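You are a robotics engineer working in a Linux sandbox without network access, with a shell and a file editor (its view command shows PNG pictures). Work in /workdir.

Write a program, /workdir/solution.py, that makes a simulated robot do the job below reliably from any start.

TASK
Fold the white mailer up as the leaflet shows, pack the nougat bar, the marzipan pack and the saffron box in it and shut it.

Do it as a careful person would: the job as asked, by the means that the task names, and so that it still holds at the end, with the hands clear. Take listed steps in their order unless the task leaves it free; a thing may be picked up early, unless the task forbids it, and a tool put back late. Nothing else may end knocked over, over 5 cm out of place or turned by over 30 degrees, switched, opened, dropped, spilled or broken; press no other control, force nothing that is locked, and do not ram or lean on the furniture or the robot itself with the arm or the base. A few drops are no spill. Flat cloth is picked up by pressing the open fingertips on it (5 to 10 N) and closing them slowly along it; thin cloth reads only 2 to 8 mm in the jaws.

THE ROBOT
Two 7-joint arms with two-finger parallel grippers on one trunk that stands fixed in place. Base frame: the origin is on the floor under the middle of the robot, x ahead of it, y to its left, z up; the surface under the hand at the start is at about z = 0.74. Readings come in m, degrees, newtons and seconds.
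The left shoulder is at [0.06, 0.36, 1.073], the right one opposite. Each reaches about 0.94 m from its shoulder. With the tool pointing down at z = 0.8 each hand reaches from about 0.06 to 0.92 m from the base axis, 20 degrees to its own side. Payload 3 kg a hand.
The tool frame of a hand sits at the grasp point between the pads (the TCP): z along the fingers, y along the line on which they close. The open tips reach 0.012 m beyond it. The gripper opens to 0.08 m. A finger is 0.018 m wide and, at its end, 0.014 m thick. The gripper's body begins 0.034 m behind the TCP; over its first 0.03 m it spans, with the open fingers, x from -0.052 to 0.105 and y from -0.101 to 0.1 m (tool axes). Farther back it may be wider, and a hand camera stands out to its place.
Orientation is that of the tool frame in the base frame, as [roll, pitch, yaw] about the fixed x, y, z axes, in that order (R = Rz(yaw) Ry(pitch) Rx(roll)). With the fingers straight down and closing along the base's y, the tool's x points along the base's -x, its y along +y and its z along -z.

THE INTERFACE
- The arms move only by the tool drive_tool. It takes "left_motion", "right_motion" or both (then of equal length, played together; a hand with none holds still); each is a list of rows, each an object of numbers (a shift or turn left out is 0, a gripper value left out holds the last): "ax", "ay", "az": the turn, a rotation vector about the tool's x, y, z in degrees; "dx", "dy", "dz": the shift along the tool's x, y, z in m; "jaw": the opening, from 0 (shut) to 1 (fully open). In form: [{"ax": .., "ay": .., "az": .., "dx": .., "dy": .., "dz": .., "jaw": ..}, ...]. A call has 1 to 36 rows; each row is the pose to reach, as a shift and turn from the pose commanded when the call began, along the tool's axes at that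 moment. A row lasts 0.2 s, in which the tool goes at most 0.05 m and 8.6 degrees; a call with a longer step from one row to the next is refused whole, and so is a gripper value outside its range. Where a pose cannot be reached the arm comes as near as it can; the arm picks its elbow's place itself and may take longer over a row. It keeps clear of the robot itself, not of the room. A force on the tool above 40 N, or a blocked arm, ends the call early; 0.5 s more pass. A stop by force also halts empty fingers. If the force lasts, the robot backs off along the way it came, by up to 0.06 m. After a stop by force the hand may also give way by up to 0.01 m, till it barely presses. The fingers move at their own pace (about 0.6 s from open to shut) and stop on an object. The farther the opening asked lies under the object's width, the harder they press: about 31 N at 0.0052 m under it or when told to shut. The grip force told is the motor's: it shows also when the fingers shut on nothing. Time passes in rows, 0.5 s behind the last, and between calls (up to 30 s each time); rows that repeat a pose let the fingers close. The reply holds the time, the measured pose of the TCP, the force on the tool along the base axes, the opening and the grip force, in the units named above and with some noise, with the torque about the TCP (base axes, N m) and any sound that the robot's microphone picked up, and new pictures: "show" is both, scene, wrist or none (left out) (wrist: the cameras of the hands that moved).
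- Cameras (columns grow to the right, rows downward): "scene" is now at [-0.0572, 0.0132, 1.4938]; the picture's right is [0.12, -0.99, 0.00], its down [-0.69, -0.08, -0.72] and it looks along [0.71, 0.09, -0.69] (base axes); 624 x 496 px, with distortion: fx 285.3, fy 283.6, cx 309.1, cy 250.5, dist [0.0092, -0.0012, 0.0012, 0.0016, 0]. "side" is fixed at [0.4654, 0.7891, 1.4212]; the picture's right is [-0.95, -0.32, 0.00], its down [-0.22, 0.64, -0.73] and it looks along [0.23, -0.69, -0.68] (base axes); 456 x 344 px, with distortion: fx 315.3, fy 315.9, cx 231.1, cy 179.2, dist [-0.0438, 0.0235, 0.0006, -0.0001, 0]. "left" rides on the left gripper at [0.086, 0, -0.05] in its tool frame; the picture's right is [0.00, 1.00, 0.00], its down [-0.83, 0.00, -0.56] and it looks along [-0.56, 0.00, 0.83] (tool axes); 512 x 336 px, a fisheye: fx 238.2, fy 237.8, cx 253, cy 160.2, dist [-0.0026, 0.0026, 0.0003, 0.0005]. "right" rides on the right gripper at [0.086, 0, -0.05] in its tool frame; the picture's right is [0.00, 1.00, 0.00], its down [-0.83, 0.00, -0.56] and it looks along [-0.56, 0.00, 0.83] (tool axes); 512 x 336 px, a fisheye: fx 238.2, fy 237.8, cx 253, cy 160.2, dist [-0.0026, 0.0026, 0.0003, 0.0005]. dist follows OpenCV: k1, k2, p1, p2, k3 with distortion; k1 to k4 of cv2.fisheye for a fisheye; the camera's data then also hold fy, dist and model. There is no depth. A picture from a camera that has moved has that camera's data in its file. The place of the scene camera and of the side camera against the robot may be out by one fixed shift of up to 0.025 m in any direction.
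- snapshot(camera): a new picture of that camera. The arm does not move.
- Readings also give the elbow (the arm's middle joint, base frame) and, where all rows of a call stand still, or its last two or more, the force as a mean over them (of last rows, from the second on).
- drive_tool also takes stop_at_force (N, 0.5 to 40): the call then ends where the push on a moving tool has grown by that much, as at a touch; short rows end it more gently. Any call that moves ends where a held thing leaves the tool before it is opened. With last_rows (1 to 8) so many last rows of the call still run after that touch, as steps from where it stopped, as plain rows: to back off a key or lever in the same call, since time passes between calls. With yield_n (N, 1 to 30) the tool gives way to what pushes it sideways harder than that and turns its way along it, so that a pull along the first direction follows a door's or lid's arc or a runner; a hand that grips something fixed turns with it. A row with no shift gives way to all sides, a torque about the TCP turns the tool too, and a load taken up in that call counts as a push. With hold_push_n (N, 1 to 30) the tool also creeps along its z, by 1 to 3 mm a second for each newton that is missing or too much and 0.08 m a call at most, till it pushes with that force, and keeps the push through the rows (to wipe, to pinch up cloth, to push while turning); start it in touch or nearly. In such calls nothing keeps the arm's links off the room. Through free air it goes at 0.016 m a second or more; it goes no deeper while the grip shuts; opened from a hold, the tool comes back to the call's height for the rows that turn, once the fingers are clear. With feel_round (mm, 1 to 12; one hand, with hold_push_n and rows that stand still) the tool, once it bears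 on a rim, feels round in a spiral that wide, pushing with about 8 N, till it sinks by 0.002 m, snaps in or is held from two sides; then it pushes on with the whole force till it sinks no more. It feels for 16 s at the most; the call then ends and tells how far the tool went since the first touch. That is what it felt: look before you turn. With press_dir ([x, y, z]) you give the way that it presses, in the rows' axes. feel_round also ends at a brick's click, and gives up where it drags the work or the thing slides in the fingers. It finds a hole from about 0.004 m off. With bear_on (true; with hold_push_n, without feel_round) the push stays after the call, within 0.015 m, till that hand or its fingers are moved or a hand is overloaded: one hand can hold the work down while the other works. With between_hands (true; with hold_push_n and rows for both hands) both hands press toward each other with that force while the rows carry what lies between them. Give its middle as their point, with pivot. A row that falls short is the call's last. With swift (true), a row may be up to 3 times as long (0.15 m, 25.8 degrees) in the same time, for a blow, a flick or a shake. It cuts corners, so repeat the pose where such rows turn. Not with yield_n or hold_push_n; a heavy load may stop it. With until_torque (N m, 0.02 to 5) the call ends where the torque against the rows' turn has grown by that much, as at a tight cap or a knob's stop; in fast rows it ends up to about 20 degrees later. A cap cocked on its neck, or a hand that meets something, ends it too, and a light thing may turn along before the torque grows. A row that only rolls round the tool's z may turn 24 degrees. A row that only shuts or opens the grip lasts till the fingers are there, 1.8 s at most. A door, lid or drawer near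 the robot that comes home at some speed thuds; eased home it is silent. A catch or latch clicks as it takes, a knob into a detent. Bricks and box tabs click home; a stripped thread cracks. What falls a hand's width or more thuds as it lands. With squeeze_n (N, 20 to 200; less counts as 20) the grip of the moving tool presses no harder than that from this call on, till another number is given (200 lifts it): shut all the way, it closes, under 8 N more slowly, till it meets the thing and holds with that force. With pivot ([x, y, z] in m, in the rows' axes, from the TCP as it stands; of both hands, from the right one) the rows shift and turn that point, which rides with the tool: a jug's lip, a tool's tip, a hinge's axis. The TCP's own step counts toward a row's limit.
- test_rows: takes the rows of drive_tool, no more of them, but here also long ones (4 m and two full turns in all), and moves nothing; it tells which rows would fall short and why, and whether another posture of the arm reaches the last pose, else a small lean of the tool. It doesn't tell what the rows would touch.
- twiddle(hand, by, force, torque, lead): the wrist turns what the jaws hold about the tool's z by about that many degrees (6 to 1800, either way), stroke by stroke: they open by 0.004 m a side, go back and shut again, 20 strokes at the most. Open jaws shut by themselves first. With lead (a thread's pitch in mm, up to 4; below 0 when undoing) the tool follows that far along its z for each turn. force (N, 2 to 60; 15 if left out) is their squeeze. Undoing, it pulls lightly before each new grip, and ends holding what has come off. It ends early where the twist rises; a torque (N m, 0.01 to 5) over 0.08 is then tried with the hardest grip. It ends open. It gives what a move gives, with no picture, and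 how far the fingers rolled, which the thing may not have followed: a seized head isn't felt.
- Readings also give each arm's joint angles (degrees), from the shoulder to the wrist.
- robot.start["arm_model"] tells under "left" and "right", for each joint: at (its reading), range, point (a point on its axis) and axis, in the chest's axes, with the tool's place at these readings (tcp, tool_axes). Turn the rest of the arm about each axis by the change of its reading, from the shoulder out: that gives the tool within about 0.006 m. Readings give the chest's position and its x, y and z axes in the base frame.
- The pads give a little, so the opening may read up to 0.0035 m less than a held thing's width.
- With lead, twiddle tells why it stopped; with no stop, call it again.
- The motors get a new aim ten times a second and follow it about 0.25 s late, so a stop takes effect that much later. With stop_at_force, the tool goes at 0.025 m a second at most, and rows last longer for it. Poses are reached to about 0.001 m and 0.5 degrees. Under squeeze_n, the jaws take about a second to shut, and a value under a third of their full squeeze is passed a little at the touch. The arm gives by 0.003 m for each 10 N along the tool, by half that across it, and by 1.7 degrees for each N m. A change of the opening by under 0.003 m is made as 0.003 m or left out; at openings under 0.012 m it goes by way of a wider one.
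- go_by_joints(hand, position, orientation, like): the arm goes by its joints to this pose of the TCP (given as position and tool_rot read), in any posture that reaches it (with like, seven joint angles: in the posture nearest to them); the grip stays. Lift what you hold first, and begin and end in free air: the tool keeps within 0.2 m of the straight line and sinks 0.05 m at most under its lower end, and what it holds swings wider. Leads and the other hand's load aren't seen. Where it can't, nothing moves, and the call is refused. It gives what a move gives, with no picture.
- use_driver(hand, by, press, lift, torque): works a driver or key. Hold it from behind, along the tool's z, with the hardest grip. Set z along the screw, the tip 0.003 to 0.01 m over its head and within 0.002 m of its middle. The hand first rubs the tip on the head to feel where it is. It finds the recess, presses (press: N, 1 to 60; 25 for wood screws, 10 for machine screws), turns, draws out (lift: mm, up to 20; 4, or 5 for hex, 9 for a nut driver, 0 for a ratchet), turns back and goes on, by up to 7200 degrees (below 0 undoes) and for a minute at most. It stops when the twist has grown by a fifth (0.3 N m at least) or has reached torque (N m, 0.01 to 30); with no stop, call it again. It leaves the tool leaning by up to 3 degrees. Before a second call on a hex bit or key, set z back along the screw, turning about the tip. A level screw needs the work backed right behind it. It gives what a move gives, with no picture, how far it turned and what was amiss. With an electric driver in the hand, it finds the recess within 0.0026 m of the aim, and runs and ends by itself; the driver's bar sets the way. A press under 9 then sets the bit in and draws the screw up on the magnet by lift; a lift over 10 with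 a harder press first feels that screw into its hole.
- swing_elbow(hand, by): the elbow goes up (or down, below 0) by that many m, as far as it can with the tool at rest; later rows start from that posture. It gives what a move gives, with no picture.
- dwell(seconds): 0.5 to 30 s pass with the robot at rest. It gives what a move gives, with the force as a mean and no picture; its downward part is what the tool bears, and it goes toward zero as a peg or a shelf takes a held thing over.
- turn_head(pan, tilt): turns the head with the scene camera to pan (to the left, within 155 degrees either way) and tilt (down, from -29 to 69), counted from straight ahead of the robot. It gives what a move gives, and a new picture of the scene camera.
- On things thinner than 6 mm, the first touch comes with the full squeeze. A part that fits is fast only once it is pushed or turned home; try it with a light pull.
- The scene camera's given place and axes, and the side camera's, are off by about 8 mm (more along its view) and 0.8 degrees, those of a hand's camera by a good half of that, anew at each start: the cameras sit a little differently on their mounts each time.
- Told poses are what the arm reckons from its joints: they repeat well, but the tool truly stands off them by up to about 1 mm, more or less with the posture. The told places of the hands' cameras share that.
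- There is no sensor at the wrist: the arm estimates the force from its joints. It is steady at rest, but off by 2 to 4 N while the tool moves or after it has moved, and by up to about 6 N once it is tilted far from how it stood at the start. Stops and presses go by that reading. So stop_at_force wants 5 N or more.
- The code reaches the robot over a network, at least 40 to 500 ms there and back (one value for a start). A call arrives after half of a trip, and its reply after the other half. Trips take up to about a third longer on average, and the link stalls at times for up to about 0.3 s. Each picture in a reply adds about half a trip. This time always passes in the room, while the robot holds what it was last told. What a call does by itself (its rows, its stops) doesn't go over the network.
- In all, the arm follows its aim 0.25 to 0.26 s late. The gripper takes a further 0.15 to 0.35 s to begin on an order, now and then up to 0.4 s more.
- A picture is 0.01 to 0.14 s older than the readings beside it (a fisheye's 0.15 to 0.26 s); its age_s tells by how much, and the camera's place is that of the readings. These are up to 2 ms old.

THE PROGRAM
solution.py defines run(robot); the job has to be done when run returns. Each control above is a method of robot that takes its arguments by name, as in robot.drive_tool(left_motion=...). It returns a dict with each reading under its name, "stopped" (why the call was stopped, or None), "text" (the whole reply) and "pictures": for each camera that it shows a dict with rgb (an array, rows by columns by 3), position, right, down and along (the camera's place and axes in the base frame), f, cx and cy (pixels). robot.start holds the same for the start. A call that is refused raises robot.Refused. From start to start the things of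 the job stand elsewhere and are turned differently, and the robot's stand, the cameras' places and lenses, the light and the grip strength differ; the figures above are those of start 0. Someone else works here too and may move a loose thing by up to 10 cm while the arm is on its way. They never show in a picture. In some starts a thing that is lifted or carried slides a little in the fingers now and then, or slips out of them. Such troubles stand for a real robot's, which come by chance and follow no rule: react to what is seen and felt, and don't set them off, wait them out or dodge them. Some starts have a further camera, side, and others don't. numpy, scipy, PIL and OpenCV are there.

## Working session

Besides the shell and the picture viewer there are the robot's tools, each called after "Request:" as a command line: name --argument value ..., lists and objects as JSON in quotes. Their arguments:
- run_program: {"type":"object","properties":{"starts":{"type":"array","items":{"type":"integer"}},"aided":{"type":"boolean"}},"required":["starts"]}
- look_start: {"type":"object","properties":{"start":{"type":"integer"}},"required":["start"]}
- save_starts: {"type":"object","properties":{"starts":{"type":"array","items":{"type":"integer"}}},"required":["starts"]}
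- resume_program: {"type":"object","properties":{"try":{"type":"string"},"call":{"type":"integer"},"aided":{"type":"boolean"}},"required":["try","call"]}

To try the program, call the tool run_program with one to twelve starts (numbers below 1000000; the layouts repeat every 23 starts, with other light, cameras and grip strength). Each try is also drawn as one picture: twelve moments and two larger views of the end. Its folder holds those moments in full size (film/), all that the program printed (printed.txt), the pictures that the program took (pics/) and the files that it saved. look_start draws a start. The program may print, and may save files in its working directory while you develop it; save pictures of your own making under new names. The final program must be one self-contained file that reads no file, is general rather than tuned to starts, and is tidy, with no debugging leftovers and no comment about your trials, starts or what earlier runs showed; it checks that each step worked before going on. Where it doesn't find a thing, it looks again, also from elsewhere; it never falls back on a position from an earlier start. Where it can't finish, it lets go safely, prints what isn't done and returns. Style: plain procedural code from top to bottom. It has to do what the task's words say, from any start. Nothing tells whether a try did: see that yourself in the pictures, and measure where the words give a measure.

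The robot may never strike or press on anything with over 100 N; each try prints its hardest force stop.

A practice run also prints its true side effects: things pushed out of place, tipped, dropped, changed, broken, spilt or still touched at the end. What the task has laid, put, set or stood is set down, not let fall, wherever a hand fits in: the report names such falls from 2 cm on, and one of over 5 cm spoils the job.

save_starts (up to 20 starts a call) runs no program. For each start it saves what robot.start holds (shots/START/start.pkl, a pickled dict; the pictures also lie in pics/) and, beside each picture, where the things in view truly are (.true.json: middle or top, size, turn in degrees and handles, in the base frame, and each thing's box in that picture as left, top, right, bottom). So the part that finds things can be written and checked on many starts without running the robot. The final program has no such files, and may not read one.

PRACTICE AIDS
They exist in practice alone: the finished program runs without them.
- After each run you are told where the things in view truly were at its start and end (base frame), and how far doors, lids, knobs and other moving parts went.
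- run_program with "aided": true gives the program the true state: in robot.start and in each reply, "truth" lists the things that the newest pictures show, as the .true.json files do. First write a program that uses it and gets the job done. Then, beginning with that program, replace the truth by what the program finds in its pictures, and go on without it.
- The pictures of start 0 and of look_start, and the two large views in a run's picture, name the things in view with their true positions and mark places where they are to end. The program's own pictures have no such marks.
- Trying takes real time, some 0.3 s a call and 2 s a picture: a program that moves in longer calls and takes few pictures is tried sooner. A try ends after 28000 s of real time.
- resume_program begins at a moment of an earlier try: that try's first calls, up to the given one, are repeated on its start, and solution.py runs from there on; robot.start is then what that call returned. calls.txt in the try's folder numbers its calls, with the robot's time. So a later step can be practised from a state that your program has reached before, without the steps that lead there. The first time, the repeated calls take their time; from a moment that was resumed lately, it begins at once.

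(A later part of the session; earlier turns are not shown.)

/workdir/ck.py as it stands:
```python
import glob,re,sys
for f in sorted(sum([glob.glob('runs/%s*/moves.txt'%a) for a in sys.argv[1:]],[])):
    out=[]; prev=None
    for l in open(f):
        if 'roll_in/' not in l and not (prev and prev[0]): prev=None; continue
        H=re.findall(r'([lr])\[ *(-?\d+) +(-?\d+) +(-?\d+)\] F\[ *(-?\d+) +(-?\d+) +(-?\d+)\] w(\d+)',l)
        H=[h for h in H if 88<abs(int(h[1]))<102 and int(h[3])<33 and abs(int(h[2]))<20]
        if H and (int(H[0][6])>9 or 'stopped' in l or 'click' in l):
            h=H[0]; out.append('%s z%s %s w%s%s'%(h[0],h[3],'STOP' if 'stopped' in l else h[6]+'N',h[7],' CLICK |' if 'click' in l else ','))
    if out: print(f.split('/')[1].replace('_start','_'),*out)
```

Request:
run_program --starts '[157,150,122,163,164,165,166,167]' --aided true

```text
start 157: the program ran to its end; ended at 621 s after 301 calls; force stops 0; side effects: none; picture: runs/130_start157/film.png
truly, at the start (base frame, m): white mailer middle [0.616, 0.035, 0.741], turned 9.0 degrees; nougat bar middle [0.686, -0.278, 0.754], turned 9.0 degrees; white mailer inside top [0.616, 0.039, 0.743], turned 9.0 degrees; marzipan pack middle [0.698, -0.362, 0.755], turned 9.0 degrees; saffron box middle [0.711, -0.446, 0.754], turned 9.0 degrees; white mailer back wall middle [0.603, 0.124, 0.741], turned to -0.0 degrees (shut 90.0, open 0.0); white mailer left back ear middle [0.484, 0.104, 0.741], turned to 0.0 degrees (shut 90.0, open 0.0); white mailer lid middle [0.589, 0.211, 0.741], turned to -0.0 degrees (shut 90.0, open 0.0); white mailer left lid wing middle [0.479, 0.194, 0.741], turned to 0.0 degrees (shut 90.0, open 0.0); goods tray middle [0.698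, -0.362, 0.746], turned 9.0 degrees; white mailer left outer wall middle [0.486, 0.015, 0.741], turned to -0.0 degrees (shut 90.0, open 0.0); white mailer tuck flap middle [0.576, 0.295, 0.741], turned to -0.0 degrees (shut 90.0, open 0.0); white mailer right back ear middle [0.722, 0.141, 0.741], turned to 0.0 degrees (shut 90.0, open 0.0); white mailer left wall top middle [0.449, 0.009, 0.741], turned to 0.0 degrees (shut 90.0, open 0.0); white mailer right lid wing middle [0.7, 0.228, 0.741], turned to 0.0 degrees (shut 90.0, open 0.0); white mailer left inner wall middle [0.414, 0.004, 0.741], turned to 0.0 degrees (shut 90.0, open 0.0)
truly, at the end (base frame, m): white mailer middle [0.607, 0.017, 0.741], turned -92.0 degrees; nougat bar middle [0.612, 0.015, 0.769], turned 88.0 degrees; white mailer inside top [0.611, 0.017, 0.743], turned -92.0 degrees; marzipan pack middle [0.611, 0.051, 0.752], turned -2.0 degrees; saffron box middle [0.6, -0.022, 0.751], turned -1.0 degrees; white mailer right wall top middle [0.604, -0.078, 0.808], turned to 92.3 degrees (shut 90.0, open 0.0); white mailer lid middle [0.608, 0.017, 0.807], turned to 90.7 degrees (shut 90.0, open 0.0); white mailer right lid wing middle [0.605, -0.071, 0.782], turned to 89.1 degrees (shut 90.0, open 0.0); white mailer right inner wall middle [0.604, -0.075, 0.775], turned to 87.1 degrees (shut 90.0, open 0.0); white mailer right outer wall middle [0.604, -0.082, 0.775], turned to 89.6 degrees (shut 90.0, open 0.0); white mailer right front ear middle [0.572, -0.077, 0.774], turned to 89.5 degrees (shut 90.0, open 0.0); white mailer right back ear middle [0.635, -0.079, 0.773], turned to 89.5 degrees (shut 90.0, open 0.0); white mailer tuck flap middle [0.553, 0.019, 0.775], turned to 89.0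 degrees (shut 90.0, open 0.0); white mailer front wall middle [0.55, 0.019, 0.775], turned to 89.2 degrees (shut 90.0, open 0.0); white mailer back wall middle [0.663, 0.015, 0.775], turned to 91.1 degrees (shut 90.0, open 0.0); white mailer left wall top middle [0.611, 0.112, 0.809], turned to 89.8 degrees (shut 90.0, open 0.0)
truly, parts that move: white mailer back wall turns from 90 (shut) to 0 (open) degrees: -0 at the start, -0 to 91.2 on the way, 91.1 at the end; white mailer left back ear turns from 90 (shut) to 0 (open) degrees: 0 at the start, 0 to 120.7 on the way, 89.5 at the end; white mailer lid turns from 90 (shut) to 0 (open) degrees: -0 at the start, -86.8 to 90.7 on the way, 90.7 at the end; white mailer left lid wing turns from 90 (shut) to 0 (open) degrees: 0 at the start, -1.1 to 93 on the way, 89.1 at the end; white mailer left outer wall turns from 90 (shut) to 0 (open) degrees: -0 at the start, -0 to 90.4 on the way, 89.6 at the end; white mailer tuck flap turns from 90 (shut) to 0 (open) degrees: -0 at the start, -0.3 to 149.8 on the way, 89 at the end; white mailer right back ear turns from 90 (shut) to 0 (open) degrees: 0 at the start, -0.5 to 172 on the way, 89.5 at the end; white mailer left wall top turns from 90 (shut) to 0 (open) degrees: 0 at the start, 0 to 97.5 on the way, 89.8 at the end

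start 150: the program ran to its end; ended at 664 s after 299 calls; force stops 0; side effects: none; picture: runs/130_start150/film.png
truly, at the start (base frame, m): white mailer middle [0.618, 0.204, 0.741], turned -2.0 degrees; nougat bar middle [0.508, -0.145, 0.754], turned 110.0 degrees; white mailer inside top [0.618, 0.208, 0.743], turned -2.0 degrees; marzipan pack middle [0.588, -0.116, 0.755], turned 110.0 degrees; saffron box middle [0.668, -0.086, 0.754], turned 110.0 degrees; white mailer lid middle [0.623, 0.383, 0.741], turned to -0.0 degrees (shut 90.0, open 0.0); white mailer back wall middle [0.621, 0.294, 0.741], turned to -0.0 degrees (shut 90.0, open 0.0); goods tray middle [0.588, -0.116, 0.746], turned 110.0 degrees; white mailer left lid wing middle [0.511, 0.386, 0.741], turned to 0.0 degrees (shut 90.0, open 0.0); white mailer left back ear middle [0.501, 0.296, 0.741], turned to 0.0 degrees (shut 90.0, open 0.0); white mailer tuck flap middle [0.626, 0.467, 0.741], turned to -0.0 degrees (shut 90.0, open 0.0); white mailer right lid wing middle [0.735, 0.379, 0.741], turned to 0.0 degrees (shut 90.0, open 0.0); white mailer right back ear middle [0.741, 0.289, 0.741], turned to 0.0 degrees (shut 90.0, open 0.0); white mailer left outer wall middle [0.486, 0.208, 0.741], turned to -0.0 degrees (shut 90.0, open 0.0); white mailer left wall top middle [0.449, 0.209, 0.741], turned to 0.0 degrees (shut 90.0, open 0.0); white mailer right outer wall middle [0.75, 0.2, 0.741], turned to -0.0 degrees (shut 90.0, open 0.0)
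truly, at the end (base frame, m): white mailer middle [0.592, 0.166, 0.741], turned -94.0 degrees; nougat bar middle [0.597, 0.164, 0.769], turned 85.0 degrees; white mailer inside top [0.596, 0.165, 0.743], turned -94.0 degrees; marzipan pack middle [0.596, 0.199, 0.752], turned -4.0 degrees; saffron box middle [0.582, 0.128, 0.751], turned -4.0 degrees; white mailer left wall top middle [0.599, 0.261, 0.809], turned to 90.0 degrees (shut 90.0, open 0.0); white mailer lid middle [0.592, 0.166, 0.806], turned to 91.2 degrees (shut 90.0, open 0.0); white mailer left lid wing middle [0.599, 0.253, 0.782], turned to 89.1 degrees (shut 90.0, open 0.0); white mailer left inner wall middle [0.598, 0.257, 0.776], turned to 89.4 degrees (shut 90.0, open 0.0); white mailer left outer wall middle [0.599, 0.264, 0.775], turned to 89.6 degrees (shut 90.0, open 0.0); white mailer left front ear middle [0.567, 0.263, 0.774], turned to 89.5 degrees (shut 90.0, open 0.0); white mailer left back ear middle [0.629, 0.258, 0.773], turned to 89.5 degrees (shut 90.0, open 0.0); white mailer front wall middle [0.535, 0.17, 0.775], turned to 89.3 degrees (shut 90.0, open 0.0); white mailer tuck flap middle [0.538, 0.17, 0.774], turned to 88.4 degrees (shut 90.0, open 0.0); white mailer back wall middle [0.648, 0.162, 0.775], turned to 91.1 degrees (shut 90.0, open 0.0); white mailer right wall top middle [0.585, 0.071, 0.808], turned to 91.8 degrees (shut 90.0, open 0.0)
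truly, parts that move: white mailer lid turns from 90 (shut) to 0 (open) degrees: -0 at the start, -87.1 to 91.2 on the way, 91.2 at the end; white mailer back wall turns from 90 (shut) to 0 (open) degrees: -0 at the start, -0 to 91.2 on the way, 91.1 at the end; white mailer left lid wing turns from 90 (shut) to 0 (open) degrees: 0 at the start, -0.2 to 89.1 on the way, 89.1 at the end; white mailer left back ear turns from 90 (shut) to 0 (open) degrees: 0 at the start, 0 to 121.7 on the way, 89.5 at the end; white mailer tuck flap turns from 90 (shut) to 0 (open) degrees: -0 at the start, -0 to 150.1 on the way, 88.4 at the end; white mailer right lid wing turns from 90 (shut) to 0 (open) degrees: 0 at the start, -1.6 to 91.7 on the way, 89.1 at the end; white mailer right back ear turns from 90 (shut) to 0 (open) degrees: 0 at the start, -0.2 to 172 on the way, 89.5 at the end; white mailer left outer wall turns from 90 (shut) to 0 (open) degrees: -0 at the start, -0 to 90.4 on the way, 89.6 at the end

start 122: the program ran to its end; ended at 662 s after 305 calls; force stops 0; side effects: none; picture: runs/130_start122/film.png
truly, at the start (base frame, m): white mailer middle [0.663, 0.187, 0.741], turned -13.0 degrees; nougat bar middle [0.764, -0.192, 0.754], turned -98.0 degrees; white mailer inside top [0.663, 0.191, 0.743], turned -13.0 degrees; marzipan pack middle [0.68, -0.18, 0.755], turned -98.0 degrees; saffron box middle [0.596, -0.168, 0.754], turned -98.0 degrees; white mailer left back ear middle [0.565, 0.3, 0.741], turned to 0.0 degrees (shut 90.0, open 0.0); white mailer back wall middle [0.682, 0.275, 0.741], turned to -0.0 degrees (shut 90.0, open 0.0); white mailer left outer wall middle [0.534, 0.216, 0.741], turned to -0.0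 degrees (shut 90.0, open 0.0); goods tray middle [0.68, -0.18, 0.746], turned -98.0 degrees; white mailer left wall top middle [0.498, 0.224, 0.741], turned to 0.0 degrees (shut 90.0, open 0.0); white mailer left lid wing middle [0.592, 0.385, 0.741], turned to 0.0 degrees (shut 90.0, open 0.0); white mailer lid middle [0.701, 0.361, 0.741], turned to -0.0 degrees (shut 90.0, open 0.0); white mailer left inner wall middle [0.462, 0.232, 0.741], turned to 0.0 degrees (shut 90.0, open 0.0); white mailer left front ear middle [0.526, 0.127, 0.741], turned to -0.0 degrees (shut 90.0, open 0.0); white mailer front wall middle [0.643, 0.099, 0.741], turned to 0.0 degrees (shut 90.0, open 0.0); white mailer right back ear middle [0.799, 0.247, 0.741], turned to 0.0 degrees (shut 90.0, open 0.0)
truly, at the end (base frame, m): white mailer middle [0.57, 0.101, 0.741], turned -92.0 degrees; nougat bar middle [0.573, 0.098, 0.769], turned -93.0 degrees; white mailer inside top [0.574, 0.101, 0.743], turned -92.0 degrees; marzipan pack middle [0.574, 0.135, 0.752], turned 178.0 degrees; saffron box middle [0.563, 0.061, 0.751], turned 178.0 degrees; white mailer right wall top middle [0.566, 0.006, 0.808], turned to 90.5 degrees (shut 90.0, open 0.0); white mailer lid middle [0.57, 0.101, 0.807], turned to 90.8 degrees (shut 90.0, open 0.0); white mailer right lid wing middle [0.568, 0.013, 0.782], turned to 89.1 degrees (shut 90.0, open 0.0); white mailer right inner wall middle [0.566, 0.009, 0.775], turned to 88.8 degrees (shut 90.0, open 0.0); white mailer right outer wall middle [0.566, 0.002, 0.775], turned to 89.6 degrees (shut 90.0, open 0.0); white mailer right front ear middle [0.535, 0.007, 0.774], turned to 89.5 degrees (shut 90.0, open 0.0); white mailer right back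 ear middle [0.597, 0.005, 0.773], turned to 89.5 degrees (shut 90.0, open 0.0); white mailer tuck flap middle [0.516, 0.103, 0.775], turned to 88.8 degrees (shut 90.0, open 0.0); white mailer front wall middle [0.513, 0.103, 0.775], turned to 89.3 degrees (shut 90.0, open 0.0); white mailer back wall middle [0.626, 0.099, 0.775], turned to 91.1 degrees (shut 90.0, open 0.0); white mailer left wall top middle [0.573, 0.196, 0.809], turned to 89.1 degrees (shut 90.0, open 0.0)
truly, parts that move: white mailer left back ear turns from 90 (shut) to 0 (open) degrees: 0 at the start, 0 to 120.8 on the way, 89.5 at the end; white mailer back wall turns from 90 (shut) to 0 (open) degrees: -0 at the start, -0 to 91.9 on the way, 91.1 at the end; white mailer left outer wall turns from 90 (shut) to 0 (open) degrees: -0 at the start, -0 to 90.4 on the way, 89.6 at the end; white mailer left wall top turns from 90 (shut) to 0 (open) degrees: 0 at the start, 0 to 97.6 on the way, 89.1 at the end; white mailer left lid wing turns from 90 (shut) to 0 (open) degrees: 0 at the start, -0.1 to 90.5 on the way, 89.1 at the end; white mailer lid turns from 90 (shut) to 0 (open) degrees: -0 at the start, -86.9 to 90.8 on the way, 90.8 at the end; white mailer left inner wall turns from 90 (shut) to 0 (open) degrees: 0 at the start, 0 to 109.2 on the way, 90.3 at the end; white mailer left front ear turns from 90 (shut) to 0 (open) degrees: -0 at the start, -35.7 to 163.5 on the way, 89.5 at the end

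start 163: the program ran to its end; ended at 628 s after 309 calls; force stops 0; side effects: none; picture: runs/130_start163/film.png
truly, at the start (base frame, m): white mailer middle [0.589, 0.195, 0.741], turned -89.0 degrees; nougat bar middle [0.673, -0.262, 0.754], turned -85.0 degrees; white mailer inside top [0.593, 0.195, 0.743], turned -89.0 degrees; marzipan pack middle [0.588, -0.269, 0.755], turned -85.0 degrees; saffron box middle [0.503, -0.276, 0.754], turned -85.0 degrees; white mailer front wall middle [0.5, 0.193, 0.741], turned to 0.0 degrees (shut 90.0, open 0.0); goods tray middle [0.588, -0.269, 0.746], turned -85.0 degrees; white mailer left front ear middle [0.498, 0.313, 0.741], turned to -0.0 degrees (shut 90.0, open 0.0); white mailer right front ear middle [0.503, 0.073, 0.741], turned to -0.0 degrees (shut 90.0, open 0.0); white mailer left outer wall middle [0.587, 0.326, 0.741], turned to -0.0 degrees (shut 90.0, open 0.0); white mailer right outer wall middle [0.592, 0.063, 0.741], turned to -0.0 degrees (shut 90.0, open 0.0); white mailer back wall middle [0.68, 0.196, 0.741], turned to -0.0 degrees (shut 90.0, open 0.0); white mailer left wall top middle [0.586, 0.363, 0.741], turned to 0.0 degrees (shut 90.0, open 0.0); white mailer left back ear middle [0.675, 0.316, 0.741], turned to 0.0 degrees (shut 90.0, open 0.0); white mailer right wall top middle [0.593, 0.026, 0.741], turned to 0.0 degrees (shut 90.0, open 0.0); white mailer left inner wall middle [0.585, 0.4, 0.741], turned to 0.0 degrees (shut 90.0, open 0.0)
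truly, at the end (base frame, m): white mailer middle [0.576, 0.103, 0.741], turned -90.0 degrees; nougat bar middle [0.581, 0.101, 0.769], turned -91.0 degrees; white mailer inside top [0.58, 0.103, 0.743], turned -90.0 degrees; marzipan pack middle [0.579, 0.136, 0.752], turned -180.0 degrees; saffron box middle [0.569, 0.063, 0.751], turned 178.0 degrees; white mailer right wall top middle [0.576, 0.008, 0.808], turned to 92.1 degrees (shut 90.0, open 0.0); white mailer lid middle [0.577, 0.103, 0.807], turned to 90.8 degrees (shut 90.0, open 0.0); white mailer right lid wing middle [0.577, 0.015, 0.782], turned to 89.1 degrees (shut 90.0, open 0.0); white mailer right inner wall middle [0.576, 0.011, 0.775], turned to 87.3 degrees (shut 90.0, open 0.0); white mailer right outer wall middle [0.576, 0.004, 0.775], turned to 89.6 degrees (shut 90.0, open 0.0); white mailer right front ear middle [0.544, 0.008, 0.774], turned to 89.5 degrees (shut 90.0, open 0.0); white mailer right back ear middle [0.607, 0.008, 0.773], turned to 89.5 degrees (shut 90.0, open 0.0); white mailer tuck flap middle [0.523, 0.103, 0.775], turned to 88.8 degrees (shut 90.0, open 0.0); white mailer front wall middle [0.52, 0.103, 0.775], turned to 89.2 degrees (shut 90.0, open 0.0); white mailer back wall middle [0.632, 0.103, 0.775], turned to 91.1 degrees (shut 90.0, open 0.0); white mailer left wall top middle [0.577, 0.198, 0.809], turned to 90.0 degrees (shut 90.0, open 0.0)
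truly, parts that move: white mailer front wall turns from 90 (shut) to 0 (open) degrees: 0 at the start, 0 to 151.7 on the way, 89.2 at the end; white mailer left front ear turns from 90 (shut) to 0 (open) degrees: -0 at the start, -35.4 to 162.8 on the way, 89.5 at the end; white mailer right front ear turns from 90 (shut) to 0 (open) degrees: -0 at the start, -35.4 to 170.3 on the way, 89.5 at the end; white mailer left outer wall turns from 90 (shut) to 0 (open) degrees: -0 at the start, -0 to 90.4 on the way, 89.6 at the end; white mailer right outer wall turns from 90 (shut) to 0 (open) degrees: -0 at the start, -0 to 90.4 on the way, 89.6 at the end; white mailer back wall turns from 90 (shut) to 0 (open) degrees: -0 at the start, -0 to 92 on the way, 91.1 at the end; white mailer left wall top turns from 90 (shut) to 0 (open) degrees: 0 at the start, 0 to 97.1 on the way, 90 at the end; white mailer left back ear turns from 90 (shut) to 0 (open) degrees: 0 at the start, 0 to 121.6 on the way, 89.5 at the end

start 164: the program ran to its end; ended at 706 s after 308 calls; force stops 0; side effects: none; picture: runs/130_start164/film.png
truly, at the start (base frame, m): white mailer middle [0.572, 0.283, 0.741], turned -124.0 degrees; nougat bar middle [0.518, -0.031, 0.754], turned 44.0 degrees; white mailer inside top [0.575, 0.281, 0.743], turned -124.0 degrees; marzipan pack middle [0.577, -0.092, 0.755], turned 44.0 degrees; saffron box middle [0.637, -0.153, 0.754], turned 44.0 degrees; goods tray middle [0.577, -0.092, 0.746], turned 44.0 degrees; white mailer front wall middle [0.497, 0.333, 0.741], turned to 0.0 degrees (shut 90.0, open 0.0); white mailer right front ear middle [0.432, 0.232, 0.741], turned to -0.0 degrees (shut 90.0, open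 0.0); white mailer right outer wall middle [0.499, 0.173, 0.741], turned to -0.0 degrees (shut 90.0, open 0.0); white mailer right wall top middle [0.478, 0.143, 0.741], turned to 0.0 degrees (shut 90.0, open 0.0); white mailer left front ear middle [0.565, 0.432, 0.741], turned to -0.0 degrees (shut 90.0, open 0.0); white mailer back wall middle [0.647, 0.233, 0.741], turned to -0.0 degrees (shut 90.0, open 0.0); white mailer right back ear middle [0.579, 0.134, 0.741], turned to 0.0 degrees (shut 90.0, open 0.0); white mailer right inner wall middle [0.458, 0.112, 0.741], turned to 0.0 degrees (shut 90.0, open 0.0); white mailer left outer wall middle [0.645, 0.393, 0.741], turned to -0.0 degrees (shut 90.0, open 0.0); white mailer right lid wing middle [0.659, 0.091, 0.741], turned to 0.0 degrees (shut 90.0, open 0.0)
truly, at the end (base frame, m): white mailer middle [0.514, 0.212, 0.741], turned -84.0 degrees; nougat bar middle [0.518, 0.211, 0.769], turned 95.0 degrees; white mailer inside top [0.518, 0.212, 0.743], turned -84.0 degrees; marzipan pack middle [0.512, 0.247, 0.752], turned 6.0 degrees; saffron box middle [0.509, 0.173, 0.751], turned 5.0 degrees; white mailer left wall top middle [0.504, 0.307, 0.809], turned to 90.1 degrees (shut 90.0, open 0.0); white mailer lid middle [0.514, 0.212, 0.806], turned to 91.1 degrees (shut 90.0, open 0.0); white mailer left lid wing middle [0.506, 0.299, 0.782], turned to 89.1 degrees (shut 90.0, open 0.0); white mailer left inner wall middle [0.504, 0.303, 0.776], turned to 89.3 degrees (shut 90.0, open 0.0); white mailer left outer wall middle [0.504, 0.31, 0.775], turned to 89.6 degrees (shut 90.0, open 0.0); white mailer left front ear middle [0.472, 0.303, 0.774], turned to 89.5 degrees (shut 90.0, open 0.0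); white mailer left back ear middle [0.535, 0.31, 0.773], turned to 89.5 degrees (shut 90.0, open 0.0); white mailer tuck flap middle [0.46, 0.206, 0.774], turned to 88.6 degrees (shut 90.0, open 0.0); white mailer front wall middle [0.457, 0.206, 0.775], turned to 89.3 degrees (shut 90.0, open 0.0); white mailer back wall middle [0.569, 0.218, 0.775], turned to 91.1 degrees (shut 90.0, open 0.0); white mailer right wall top middle [0.523, 0.117, 0.808], turned to 92.3 degrees (shut 90.0, open 0.0)
truly, parts that move: white mailer front wall turns from 90 (shut) to 0 (open) degrees: 0 at the start, 0 to 153.7 on the way, 89.3 at the end; white mailer right front ear turns from 90 (shut) to 0 (open) degrees: -0 at the start, -43.3 to 172 on the way, 89.5 at the end; white mailer right outer wall turns from 90 (shut) to 0 (open) degrees: -0 at the start, -0 to 90.4 on the way, 89.6 at the end; white mailer right wall top turns from 90 (shut) to 0 (open) degrees: 0 at the start, 0 to 98.2 on the way, 92.3 at the end; white mailer left front ear turns from 90 (shut) to 0 (open) degrees: -0 at the start, -43.3 to 166.4 on the way, 89.5 at the end; white mailer back wall turns from 90 (shut) to 0 (open) degrees: -0 at the start, -0 to 91.1 on the way, 91.1 at the end; white mailer right back ear turns from 90 (shut) to 0 (open) degrees: 0 at the start, 0 to 171.5 on the way, 89.5 at the end; white mailer right inner wall turns from 90 (shut) to 0 (open) degrees: 0 at the start, 0 to 104.3 on the way, 87.1 at the end

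start 165: the program ran to its end; ended at 589 s after 297 calls; force stops 0; side effects: none; picture: runs/130_start165/film.png
truly, at the start (base frame, m): white mailer middle [0.636, 0.171, 0.741], turned -25.0 degrees; nougat bar middle [0.652, -0.266, 0.754], turned -105.0 degrees; white mailer inside top [0.638, 0.175, 0.743], turned -25.0 degrees; marzipan pack middle [0.57, -0.244, 0.755], turned -105.0 degrees; saffron box middle [0.488, -0.222, 0.754], turned -105.0 degrees; white mailer left back ear middle [0.564, 0.302, 0.741], turned to 0.0 degrees (shut 90.0, open 0.0); white mailer left outer wall middle [0.516, 0.227, 0.741], turned to -0.0 degrees (shut 90.0, open 0.0); white mailer left wall top middle [0.483, 0.242, 0.741], turned to 0.0 degrees (shut 90.0, open 0.0); white mailer left inner wall middle [0.45, 0.257, 0.741], turned to 0.0 degrees (shut 90.0, open 0.0); white mailer back wall middle [0.674, 0.253, 0.741], turned to -0.0 degrees (shut 90.0, open 0.0); white mailer left front ear middle [0.49, 0.141, 0.741], turned to -0.0 degrees (shut 90.0, open 0.0); white mailer left lid wing middle [0.609, 0.38, 0.741], turned to 0.0 degrees (shut 90.0, open 0.0); goods tray middle [0.57, -0.244, 0.746], turned -105.0 degrees; white mailer front wall middle [0.598, 0.09, 0.741], turned to 0.0 degrees (shut 90.0, open 0.0); white mailer lid middle [0.711, 0.333, 0.741], turned to -0.0 degrees (shut 90.0, open 0.0); white mailer right back ear middle [0.782, 0.201, 0.741], turned to 0.0 degrees (shut 90.0, open 0.0)
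truly, at the end (base frame, m): white mailer middle [0.57, 0.102, 0.741], turned -92.0 degrees; nougat bar middle [0.576, 0.099, 0.769], turned -90.0 degrees; white mailer inside top [0.574, 0.102, 0.743], turned -92.0 degrees; marzipan pack middle [0.576, 0.136, 0.752], turned 179.0 degrees; saffron box middle [0.566, 0.063, 0.751], turned 179.0 degrees; white mailer right wall top middle [0.567, 0.007, 0.808], turned to 91.1 degrees (shut 90.0, open 0.0); white mailer lid middle [0.571, 0.102, 0.807], turned to 90.4 degrees (shut 90.0, open 0.0); white mailer right lid wing middle [0.568, 0.015, 0.782], turned to 89.1 degrees (shut 90.0, open 0.0); white mailer right inner wall middle [0.567, 0.011, 0.775], turned to 88.3 degrees (shut 90.0, open 0.0); white mailer right outer wall middle [0.567, 0.003, 0.775], turned to 89.6 degrees (shut 90.0, open 0.0); white mailer right front ear middle [0.535, 0.008, 0.774], turned to 89.5 degrees (shut 90.0, open 0.0); white mailer right back ear middle [0.598, 0.006, 0.773], turned to 89.5 degrees (shut 90.0, open 0.0); white mailer tuck flap middle [0.516, 0.104, 0.776], turned to 89.2 degrees (shut 90.0, open 0.0); white mailer front wall middle [0.513, 0.104, 0.775], turned to 89.3 degrees (shut 90.0, open 0.0); white mailer back wall middle [0.626, 0.1, 0.775], turned to 91.1 degrees (shut 90.0, open 0.0); white mailer left wall top middle [0.573, 0.197, 0.808], turned to 90.9 degrees (shut 90.0, open 0.0)
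truly, parts that move: white mailer left back ear turns from 90 (shut) to 0 (open) degrees: 0 at the start, 0 to 122.3 on the way, 89.5 at the end; white mailer left outer wall turns from 90 (shut) to 0 (open) degrees: -0 at the start, -0 to 90.4 on the way, 89.6 at the end; white mailer left wall top turns from 90 (shut) to 0 (open) degrees: 0 at the start, 0 to 90.9 on the way, 90.9 at the end; white mailer left inner wall turns from 90 (shut) to 0 (open) degrees: 0 at the start, 0 to 111.7 on the way, 88.5 at the end; white mailer back wall turns from 90 (shut) to 0 (open) degrees: -0 at the start, -0 to 92.1 on the way, 91.1 at the end; white mailer left front ear turns from 90 (shut) to 0 (open) degrees: -0 at the start, -32 to 161.8 on the way, 89.5 at the end; white mailer left lid wing turns from 90 (shut) to 0 (open) degrees: 0 at the start, -0.9 to 90.5 on the way, 89.1 at the end; white mailer front wall turns from 90 (shut) to 0 (open) degrees: 0 at the start, 0 to 150.6 on the way, 89.3 at the end

start 166: the program ran to its end; ended at 796 s after 371 calls; force stops 0; side effects: none; picture: runs/130_start166/film.png
truly, at the start (base frame, m): white mailer middle [0.532, 0.056, 0.741], turned -58.0 degrees; nougat bar middle [0.739, -0.361, 0.754], turned -122.0 degrees; white mailer inside top [0.535, 0.058, 0.743], turned -58.0 degrees; marzipan pack middle [0.666, -0.316, 0.755], turned -122.0 degrees; saffron box middle [0.594, -0.271, 0.754], turned -122.0 degrees; white mailer back wall middle [0.608, 0.104, 0.741], turned to -0.0 degrees (shut 90.0, open 0.0); white mailer lid middle [0.683, 0.151, 0.741], turned to -0.0 degrees (shut 90.0, open 0.0); white mailer left back ear middle [0.543, 0.205, 0.741], turned to 0.0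 degrees (shut 90.0, open 0.0); white mailer left lid wing middle [0.623, 0.246, 0.741], turned to 0.0 degrees (shut 90.0, open 0.0); white mailer tuck flap middle [0.754, 0.196, 0.741], turned to -0.0 degrees (shut 90.0, open 0.0); white mailer right back ear middle [0.671, 0.002, 0.741], turned to 0.0 degrees (shut 90.0, open 0.0); white mailer right lid wing middle [0.742, 0.056, 0.741], turned to 0.0 degrees (shut 90.0, open 0.0); goods tray middle [0.666, -0.316, 0.746], turned -122.0 degrees; white mailer left outer wall middle [0.461, 0.167, 0.741], turned to -0.0 degrees (shut 90.0, open 0.0); white mailer left wall top middle [0.442, 0.199, 0.741], turned to 0.0 degrees (shut 90.0, open 0.0); white mailer right outer wall middle [0.602, -0.056, 0.741], turned to -0.0 degrees (shut 90.0, open 0.0)
truly, at the end (base frame, m): white mailer middle [0.601, 0.077, 0.741], turned -90.0 degrees; nougat bar middle [0.609, 0.074, 0.769], turned -90.0 degrees; white mailer inside top [0.605, 0.077, 0.743], turned -90.0 degrees; marzipan pack middle [0.6, 0.111, 0.752], turned -178.0 degrees; white mailer right wall top middle [0.602, -0.018, 0.808], turned to 91.6 degrees (shut 90.0, open 0.0); white mailer lid middle [0.601, 0.077, 0.807], turned to 90.6 degrees (shut 90.0, open 0.0); white mailer right lid wing middle [0.602, -0.01, 0.782], turned to 89.1 degrees (shut 90.0, open 0.0); white mailer right inner wall middle [0.602, -0.014, 0.775], turned to 87.8 degrees (shut 90.0, open 0.0); white mailer right outer wall middle [0.602, -0.021, 0.775], turned to 89.6 degrees (shut 90.0, open 0.0); white mailer right front ear middle [0.57, -0.018, 0.774], turned to 89.5 degrees (shut 90.0, open 0.0); white mailer right back ear middle [0.632, -0.018, 0.773], turned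 to 89.5 degrees (shut 90.0, open 0.0); white mailer tuck flap middle [0.547, 0.077, 0.775], turned to 89.1 degrees (shut 90.0, open 0.0); white mailer front wall middle [0.544, 0.077, 0.775], turned to 89.3 degrees (shut 90.0, open 0.0); white mailer back wall middle [0.657, 0.078, 0.775], turned to 91.1 degrees (shut 90.0, open 0.0); white mailer left wall top middle [0.6, 0.173, 0.809], turned to 89.1 degrees (shut 90.0, open 0.0); white mailer left lid wing middle [0.601, 0.165, 0.782], turned to 89.1 degrees (shut 90.0, open 0.0)
truly, parts that move: white mailer back wall turns from 90 (shut) to 0 (open) degrees: -0 at the start, -0 to 91.6 on the way, 91.1 at the end; white mailer lid turns from 90 (shut) to 0 (open) degrees: -0 at the start, -88.9 to 90.6 on the way, 90.6 at the end; white mailer left back ear turns from 90 (shut) to 0 (open) degrees: 0 at the start, 0 to 121.2 on the way, 89.5 at the end; white mailer left lid wing turns from 90 (shut) to 0 (open) degrees: 0 at the start, -1.2 to 91.3 on the way, 89.1 at the end; white mailer tuck flap turns from 90 (shut) to 0 (open) degrees: -0 at the start, -0 to 150.6 on the way, 89.1 at the end; white mailer right back ear turns from 90 (shut) to 0 (open) degrees: 0 at the start, 0 to 172 on the way, 89.5 at the end; white mailer right lid wing turns from 90 (shut) to 0 (open) degrees: 0 at the start, -0.3 to 93.1 on the way, 89.1 at the end; white mailer left outer wall turns from 90 (shut) to 0 (open) degrees: -0 at the start, -0 to 90.4 on the way, 89.6 at the end

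start 167: the program ran to its end; ended at 689 s after 302 calls; force stops 0; side effects: none; picture: runs/130_start167/film.png
truly, at the start (base frame, m): white mailer middle [0.555, 0.249, 0.741], turned -98.0 degrees; nougat bar middle [0.699, -0.276, 0.754], turned -156.0 degrees; white mailer inside top [0.559, 0.249, 0.743], turned -98.0 degrees; marzipan pack middle [0.664, -0.198, 0.755], turned -156.0 degrees; saffron box middle [0.629, -0.12, 0.754], turned -156.0 degrees; white mailer front wall middle [0.466, 0.261, 0.741], turned to 0.0 degrees (shut 90.0, open 0.0); white mailer left outer wall middle [0.572, 0.38, 0.741], turned to -0.0 degrees (shut 90.0, open 0.0); white mailer back wall middle [0.644, 0.237, 0.741], turned to -0.0 degrees (shut 90.0, open 0.0); white mailer left front ear middle [0.483, 0.38, 0.741], turned to -0.0 degrees (shut 90.0, open 0.0); white mailer left back ear middle [0.659, 0.356, 0.741], turned to 0.0 degrees (shut 90.0, open 0.0); white mailer left wall top middle [0.577, 0.416, 0.741], turned to 0.0 degrees (shut 90.0, open 0.0); white mailer right outer wall middle [0.538, 0.118, 0.741], turned to -0.0 degrees (shut 90.0, open 0.0); white mailer right front ear middle [0.451, 0.142, 0.741], turned to -0.0 degrees (shut 90.0, open 0.0); white mailer left inner wall middle [0.582, 0.452, 0.741], turned to 0.0 degrees (shut 90.0, open 0.0); white mailer right back ear middle [0.627, 0.118, 0.741], turned to 0.0 degrees (shut 90.0, open 0.0); white mailer lid middle [0.732, 0.226, 0.741], turned to -0.0 degrees (shut 90.0, open 0.0)
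truly, at the end (base frame, m): white mailer middle [0.585, 0.125, 0.741], turned -92.0 degrees; nougat bar middle [0.59, 0.124, 0.769], turned -92.0 degrees; white mailer inside top [0.589, 0.124, 0.743], turned -92.0 degrees; marzipan pack middle [0.589, 0.158, 0.752], turned 178.0 degrees; white mailer left wall top middle [0.589, 0.22, 0.809], turned to 89.8 degrees (shut 90.0, open 0.0); white mailer lid middle [0.586, 0.125, 0.806], turned to 91.4 degrees (shut 90.0, open 0.0); white mailer left lid wing middle [0.59, 0.212, 0.781], turned to 89.1 degrees (shut 90.0, open 0.0); white mailer left inner wall middle [0.588, 0.216, 0.776], turned to 89.6 degrees (shut 90.0, open 0.0); white mailer left outer wall middle [0.589, 0.223, 0.775], turned to 89.6 degrees (shut 90.0, open 0.0); white mailer left front ear middle [0.557, 0.221, 0.774], turned to 89.5 degrees (shut 90.0, open 0.0); white mailer left back ear middle [0.619, 0.219, 0.773], turned to 89.5 degrees (shut 90.0, open 0.0); white mailer front wall middle [0.529, 0.127, 0.775], turned to 89.3 degrees (shut 90.0, open 0.0); white mailer tuck flap middle [0.532, 0.126, 0.774], turned to 88.3 degrees (shut 90.0, open 0.0); white mailer back wall middle [0.641, 0.123, 0.775], turned to 91.1 degrees (shut 90.0, open 0.0); white mailer right wall top middle [0.582, 0.029, 0.808], turned to 91.8 degrees (shut 90.0, open 0.0); white mailer right lid wing middle [0.584, 0.037, 0.781], turned to 89.1 degrees (shut 90.0, open 0.0)
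truly, parts that move: white mailer front wall turns from 90 (shut) to 0 (open) degrees: 0 at the start, 0 to 151.6 on the way, 89.3 at the end; white mailer left outer wall turns from 90 (shut) to 0 (open) degrees: -0 at the start, -0 to 90.4 on the way, 89.6 at the end; white mailer back wall turns from 90 (shut) to 0 (open) degrees: -0 at the start, -0 to 91.2 on the way, 91.1 at the end; white mailer left front ear turns from 90 (shut) to 0 (open) degrees: -0 at the start, -35.2 to 164.8 on the way, 89.5 at the end; white mailer left back ear turns from 90 (shut) to 0 (open) degrees: 0 at the start, 0 to 122.9 on the way, 89.5 at the end; white mailer left wall top turns from 90 (shut) to 0 (open) degrees: 0 at the start, 0 to 97.9 on the way, 89.8 at the end; white mailer right outer wall turns from 90 (shut) to 0 (open) degrees: -0 at the start, -0 to 90.4 on the way, 89.6 at the end; white mailer right front ear turns from 90 (shut) to 0 (open) degrees: -0 at the start, -35.2 to 172 on the way, 89.5 at the end
```

```bash
cd /workdir && python3 ck.py 130; for s in 166 167; do echo == $s; cat runs/130_start$s/printed.txt | tail -3; ./lq 130_start$s | cut -c1-200 | tail -60; done
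```

```text
130_122 r z26 28N w10, r z24 27N w10 CLICK | l z24 29N w10 CLICK |
130_150 r z25 26N w10 CLICK | l z24 28N w10 CLICK |
130_157 r z26 22N w10, r z24 28N w10 CLICK | l z30 3N w10 CLICK | l z24 23N w10,
130_163 r z25 22N w10 CLICK | l z25 26N w9 CLICK |
130_164 r z25 19N w9 CLICK | l z30 4N w9 CLICK | l z25 26N w9,
130_165 r z25 22N w10 CLICK | l z24 29N w10 CLICK |
130_166 r z24 26N w9 CLICK | l z25 25N w10 CLICK |
130_167 r z26 21N w9, r z29 0N w24 CLICK | r z25 26N w10, l z25 25N w10 CLICK |
== 166
== 130_start166
9 survey [532  56] -58 err [0.1 1. ] 0.2 [ 4.8 -1.1  9.2 -0.2  0.2 -0.3] [ 3.6  3.   9.1 -0.2  0.2 -0.6]
9 plan [0 0 0] 1 -70 [-0.   0.3  1. ]
31 slide [570  80] -20
75 slide [596  90] -75
91 slide [565  30] -15
132 slide [580 150] 100
142 slide [580 150] 100
172 slide [594  76] -90
368 END
371 end l[-401  -78  280] F[1 0 2] w40 r[ 90 -15 215] F[1 0 0] w0 box [ 2 -1  0] [0 0 0] | FW=89 L=91 TF=89 lW=89 rW=89 mar[-34   0  12] nou[ 3  8 29]
== 167
== 130_start167
9 survey [555 249] -98 err [-0.2  0.9] -0.0 [ 6.1  2.5 -6.3 -0.4  0.3  0.3] [-1.6  3.7  5.7 -0.2 -0.1  0.4]
9 plan [0 0 0] 1 70 [-0.6  0.   0.8]
31 slide [570  92] -20
75 slide [596 210] -85
91 slide [565  78] -15
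133 slide [580 150] 100
143 slide [580 150] 100
172 slide [582 124] -90
228 good nougat bar 0.74 [ 699 -276  754] (array([-0.1,  9.5]), 0)
299 END
302 end l[-91 -12 215] F[1 1 0] w0 r[456 -51 281] F[0 0 0] w40 box [-1 -2  0] [0 0 0] | FW=89 L=91 TF=88 lW=89 rW=89 mar[-33   3  12] nou[ 1  5 29]
```

```bash
cd /workdir && awk '{print $1,$2}' runs/130_start166/moves.txt | awk '{k=$2; if(k!=p){printf "%s:%s ", $1,k}; p=k}' | fold -w 200 | tail -22; ls runs/130_start166/film runs/130_start166/pics | tail -40 | tr '\n' ' '
```

```text
1:swing/survey 10:swing/scoop 14:by_joints/travel 15:scoop/take_blank 17:bear_on/scoop 19:scoop/take_blank 27:grip/scoop 28:lift_off/scoop 29:swing/park 30:by_joints/travel 31:take_blank/play 32:slide
/slide 33:grip/let_go 34:back_off/let_go 35:swing/fold_front 39:fold_front/play 41:bear_on/fold_front 43:fold_front/play 57:swing/take_hold 58:take_hold/fold_front 59:grip/take_hold 60:lift_off/fold_f
ront 61:fold_front/play 62:swing/fold_back 66:fold_back/play 70:grip/fold_back 71:fold_back/play 73:grip/let_go 74:back_off/let_go 75:fold_back/play 76:slide/slide 77:swing/fold_left_ears 81:fold_left
_ears/play 84:grip/fold_left_ears 85:fold_left_ears/play 91:swing/park 92:slide/slide 96:prebend_left/close_left_side 98:swing/take_flap 102:take_flap/close_left_side 104:grip/take_flap 105:grip/let_g
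o 106:back_off/let_go 107:swing/close_left_side 108:close_left_side/play 109:raise_side/close_left_side 110:close_left_side/play 111:roll_in/close_left_side 122:grip/roll_in 126:fold_flap/close_left_s
ide 128:grip/let_go 129:back_off/let_go 132:swing/park 133:slide/slide 134:grip/leave_side 135:bear_on/leave_side 137:back_off/leave_side 140:swing/take_hold 141:take_hold/fold_right_ears 142:grip/tak
e_hold 143:by_joints/travel 144:grip/fold_right_ears 147:fold_right_ears/play 154:close_right_side/play 158:raise_side/close_right_side 159:roll_in/close_right_side 168:grip/roll_in 169:grip/let_go 17
0:back_off/let_go 171:close_right_side/play 172:swing/park 173:slide/slide 175:grip/leave_side 176:bear_on/leave_side 178:back_off/leave_side 181:pack_goods/play 182:by_joints/travel 183:swing/search_
good 185:swing/pick 188:pick/pack 189:grip/pick 190:pick/pack 191:swing/carry_round_lid 194:swing/lay_in 195:swing/search_good 197:swing/pick 200:pick/pack 201:grip/pick 202:pick/pack 203:swing/lay_in
 208:lay_in/pack 210:lift_off/lay_in 211:swing/lay_in 217:set_down/lay_in 218:grip/set_down 219:lift_off/set_down 220:swing/search_good 222:swing/pick 225:pick/pack 226:grip/pick 227:pick/pack 228:swi
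ng/lay_in 233:lay_in/pack 235:lift_off/lay_in 236:swing/lay_in 241:lay_in/pack 243:lift_off/lay_in 244:swing/lay_in 249:lay_in/pack 251:lift_off/lay_in 252:swing/lay_in 253:set_down/lay_in 254:grip/se
t_down 255:lift_off/set_down 256:swing/search_good 258:swing/pick 261:pick/pack 262:grip/pick 263:pick/pack 264:swing/lay_in 269:lay_in/pack 272:grip/lay_in 273:lay_in/pack 276:swing/search_good 278:s
wing/pick 281:pick/pack 282:lift_off/pick 283:grip/pick 284:pick/pack 285:swing/lay_in 289:lay_in/pack 292:grip/lay_in 293:lay_in/pack 296:swing/search_good 298:swing/pick 301:pick/pack 302:lift_off/p
ick 303:grip/pick 304:pick/pack 305:swing/carry_round_lid 307:swing/lay_in 311:lay_in/pack 314:grip/lay_in 315:lay_in/pack 318:swing/pinch_wings 322:pinch_wings/fold_wings 323:grip_both/pinch_wings 32
4:fold_wings/play 327:grip_both/let_go_both 328:let_go_both/fold_wings 332:crush_flap/play 341:swing/tuck_wings 345:tuck_wings/tuck_wings 351:leave_wing/shut_lid 352:swing/tuck_flap 353:tuck_flap/tuck
_flap 357:leave_wing/tuck_flap 358:tuck_flap/tuck_flap 361:lift_off/shut_lid 362:swing/press_lid 363:press_lid/shut_lid 364:swing/shut_lid 365:swing/park 346_scene.json 346_scene.png 352_right.json 352_right.png 353_scene.json 353_scene.png 355_right.json 355_right.png 356_left.json 356_left.png 357_scene.json 357_scene.png 365_right.json 365_right.png 366_left.json 366_left.png 367_scene.json 367_scene.png 378_right.json 378_right.png 379_left.json 379_left.png 380_scene.json 380_scene.png 390_right.json 390_right.png 391_scene.json 391_scene.png 402_right.json 402_right.png 403_right.json 403_right.png 404_scene.json 404_scene.png 405_scene.json 405_scene.png 406_left.json 406_left.png 407_right.json 407_right.png 
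```

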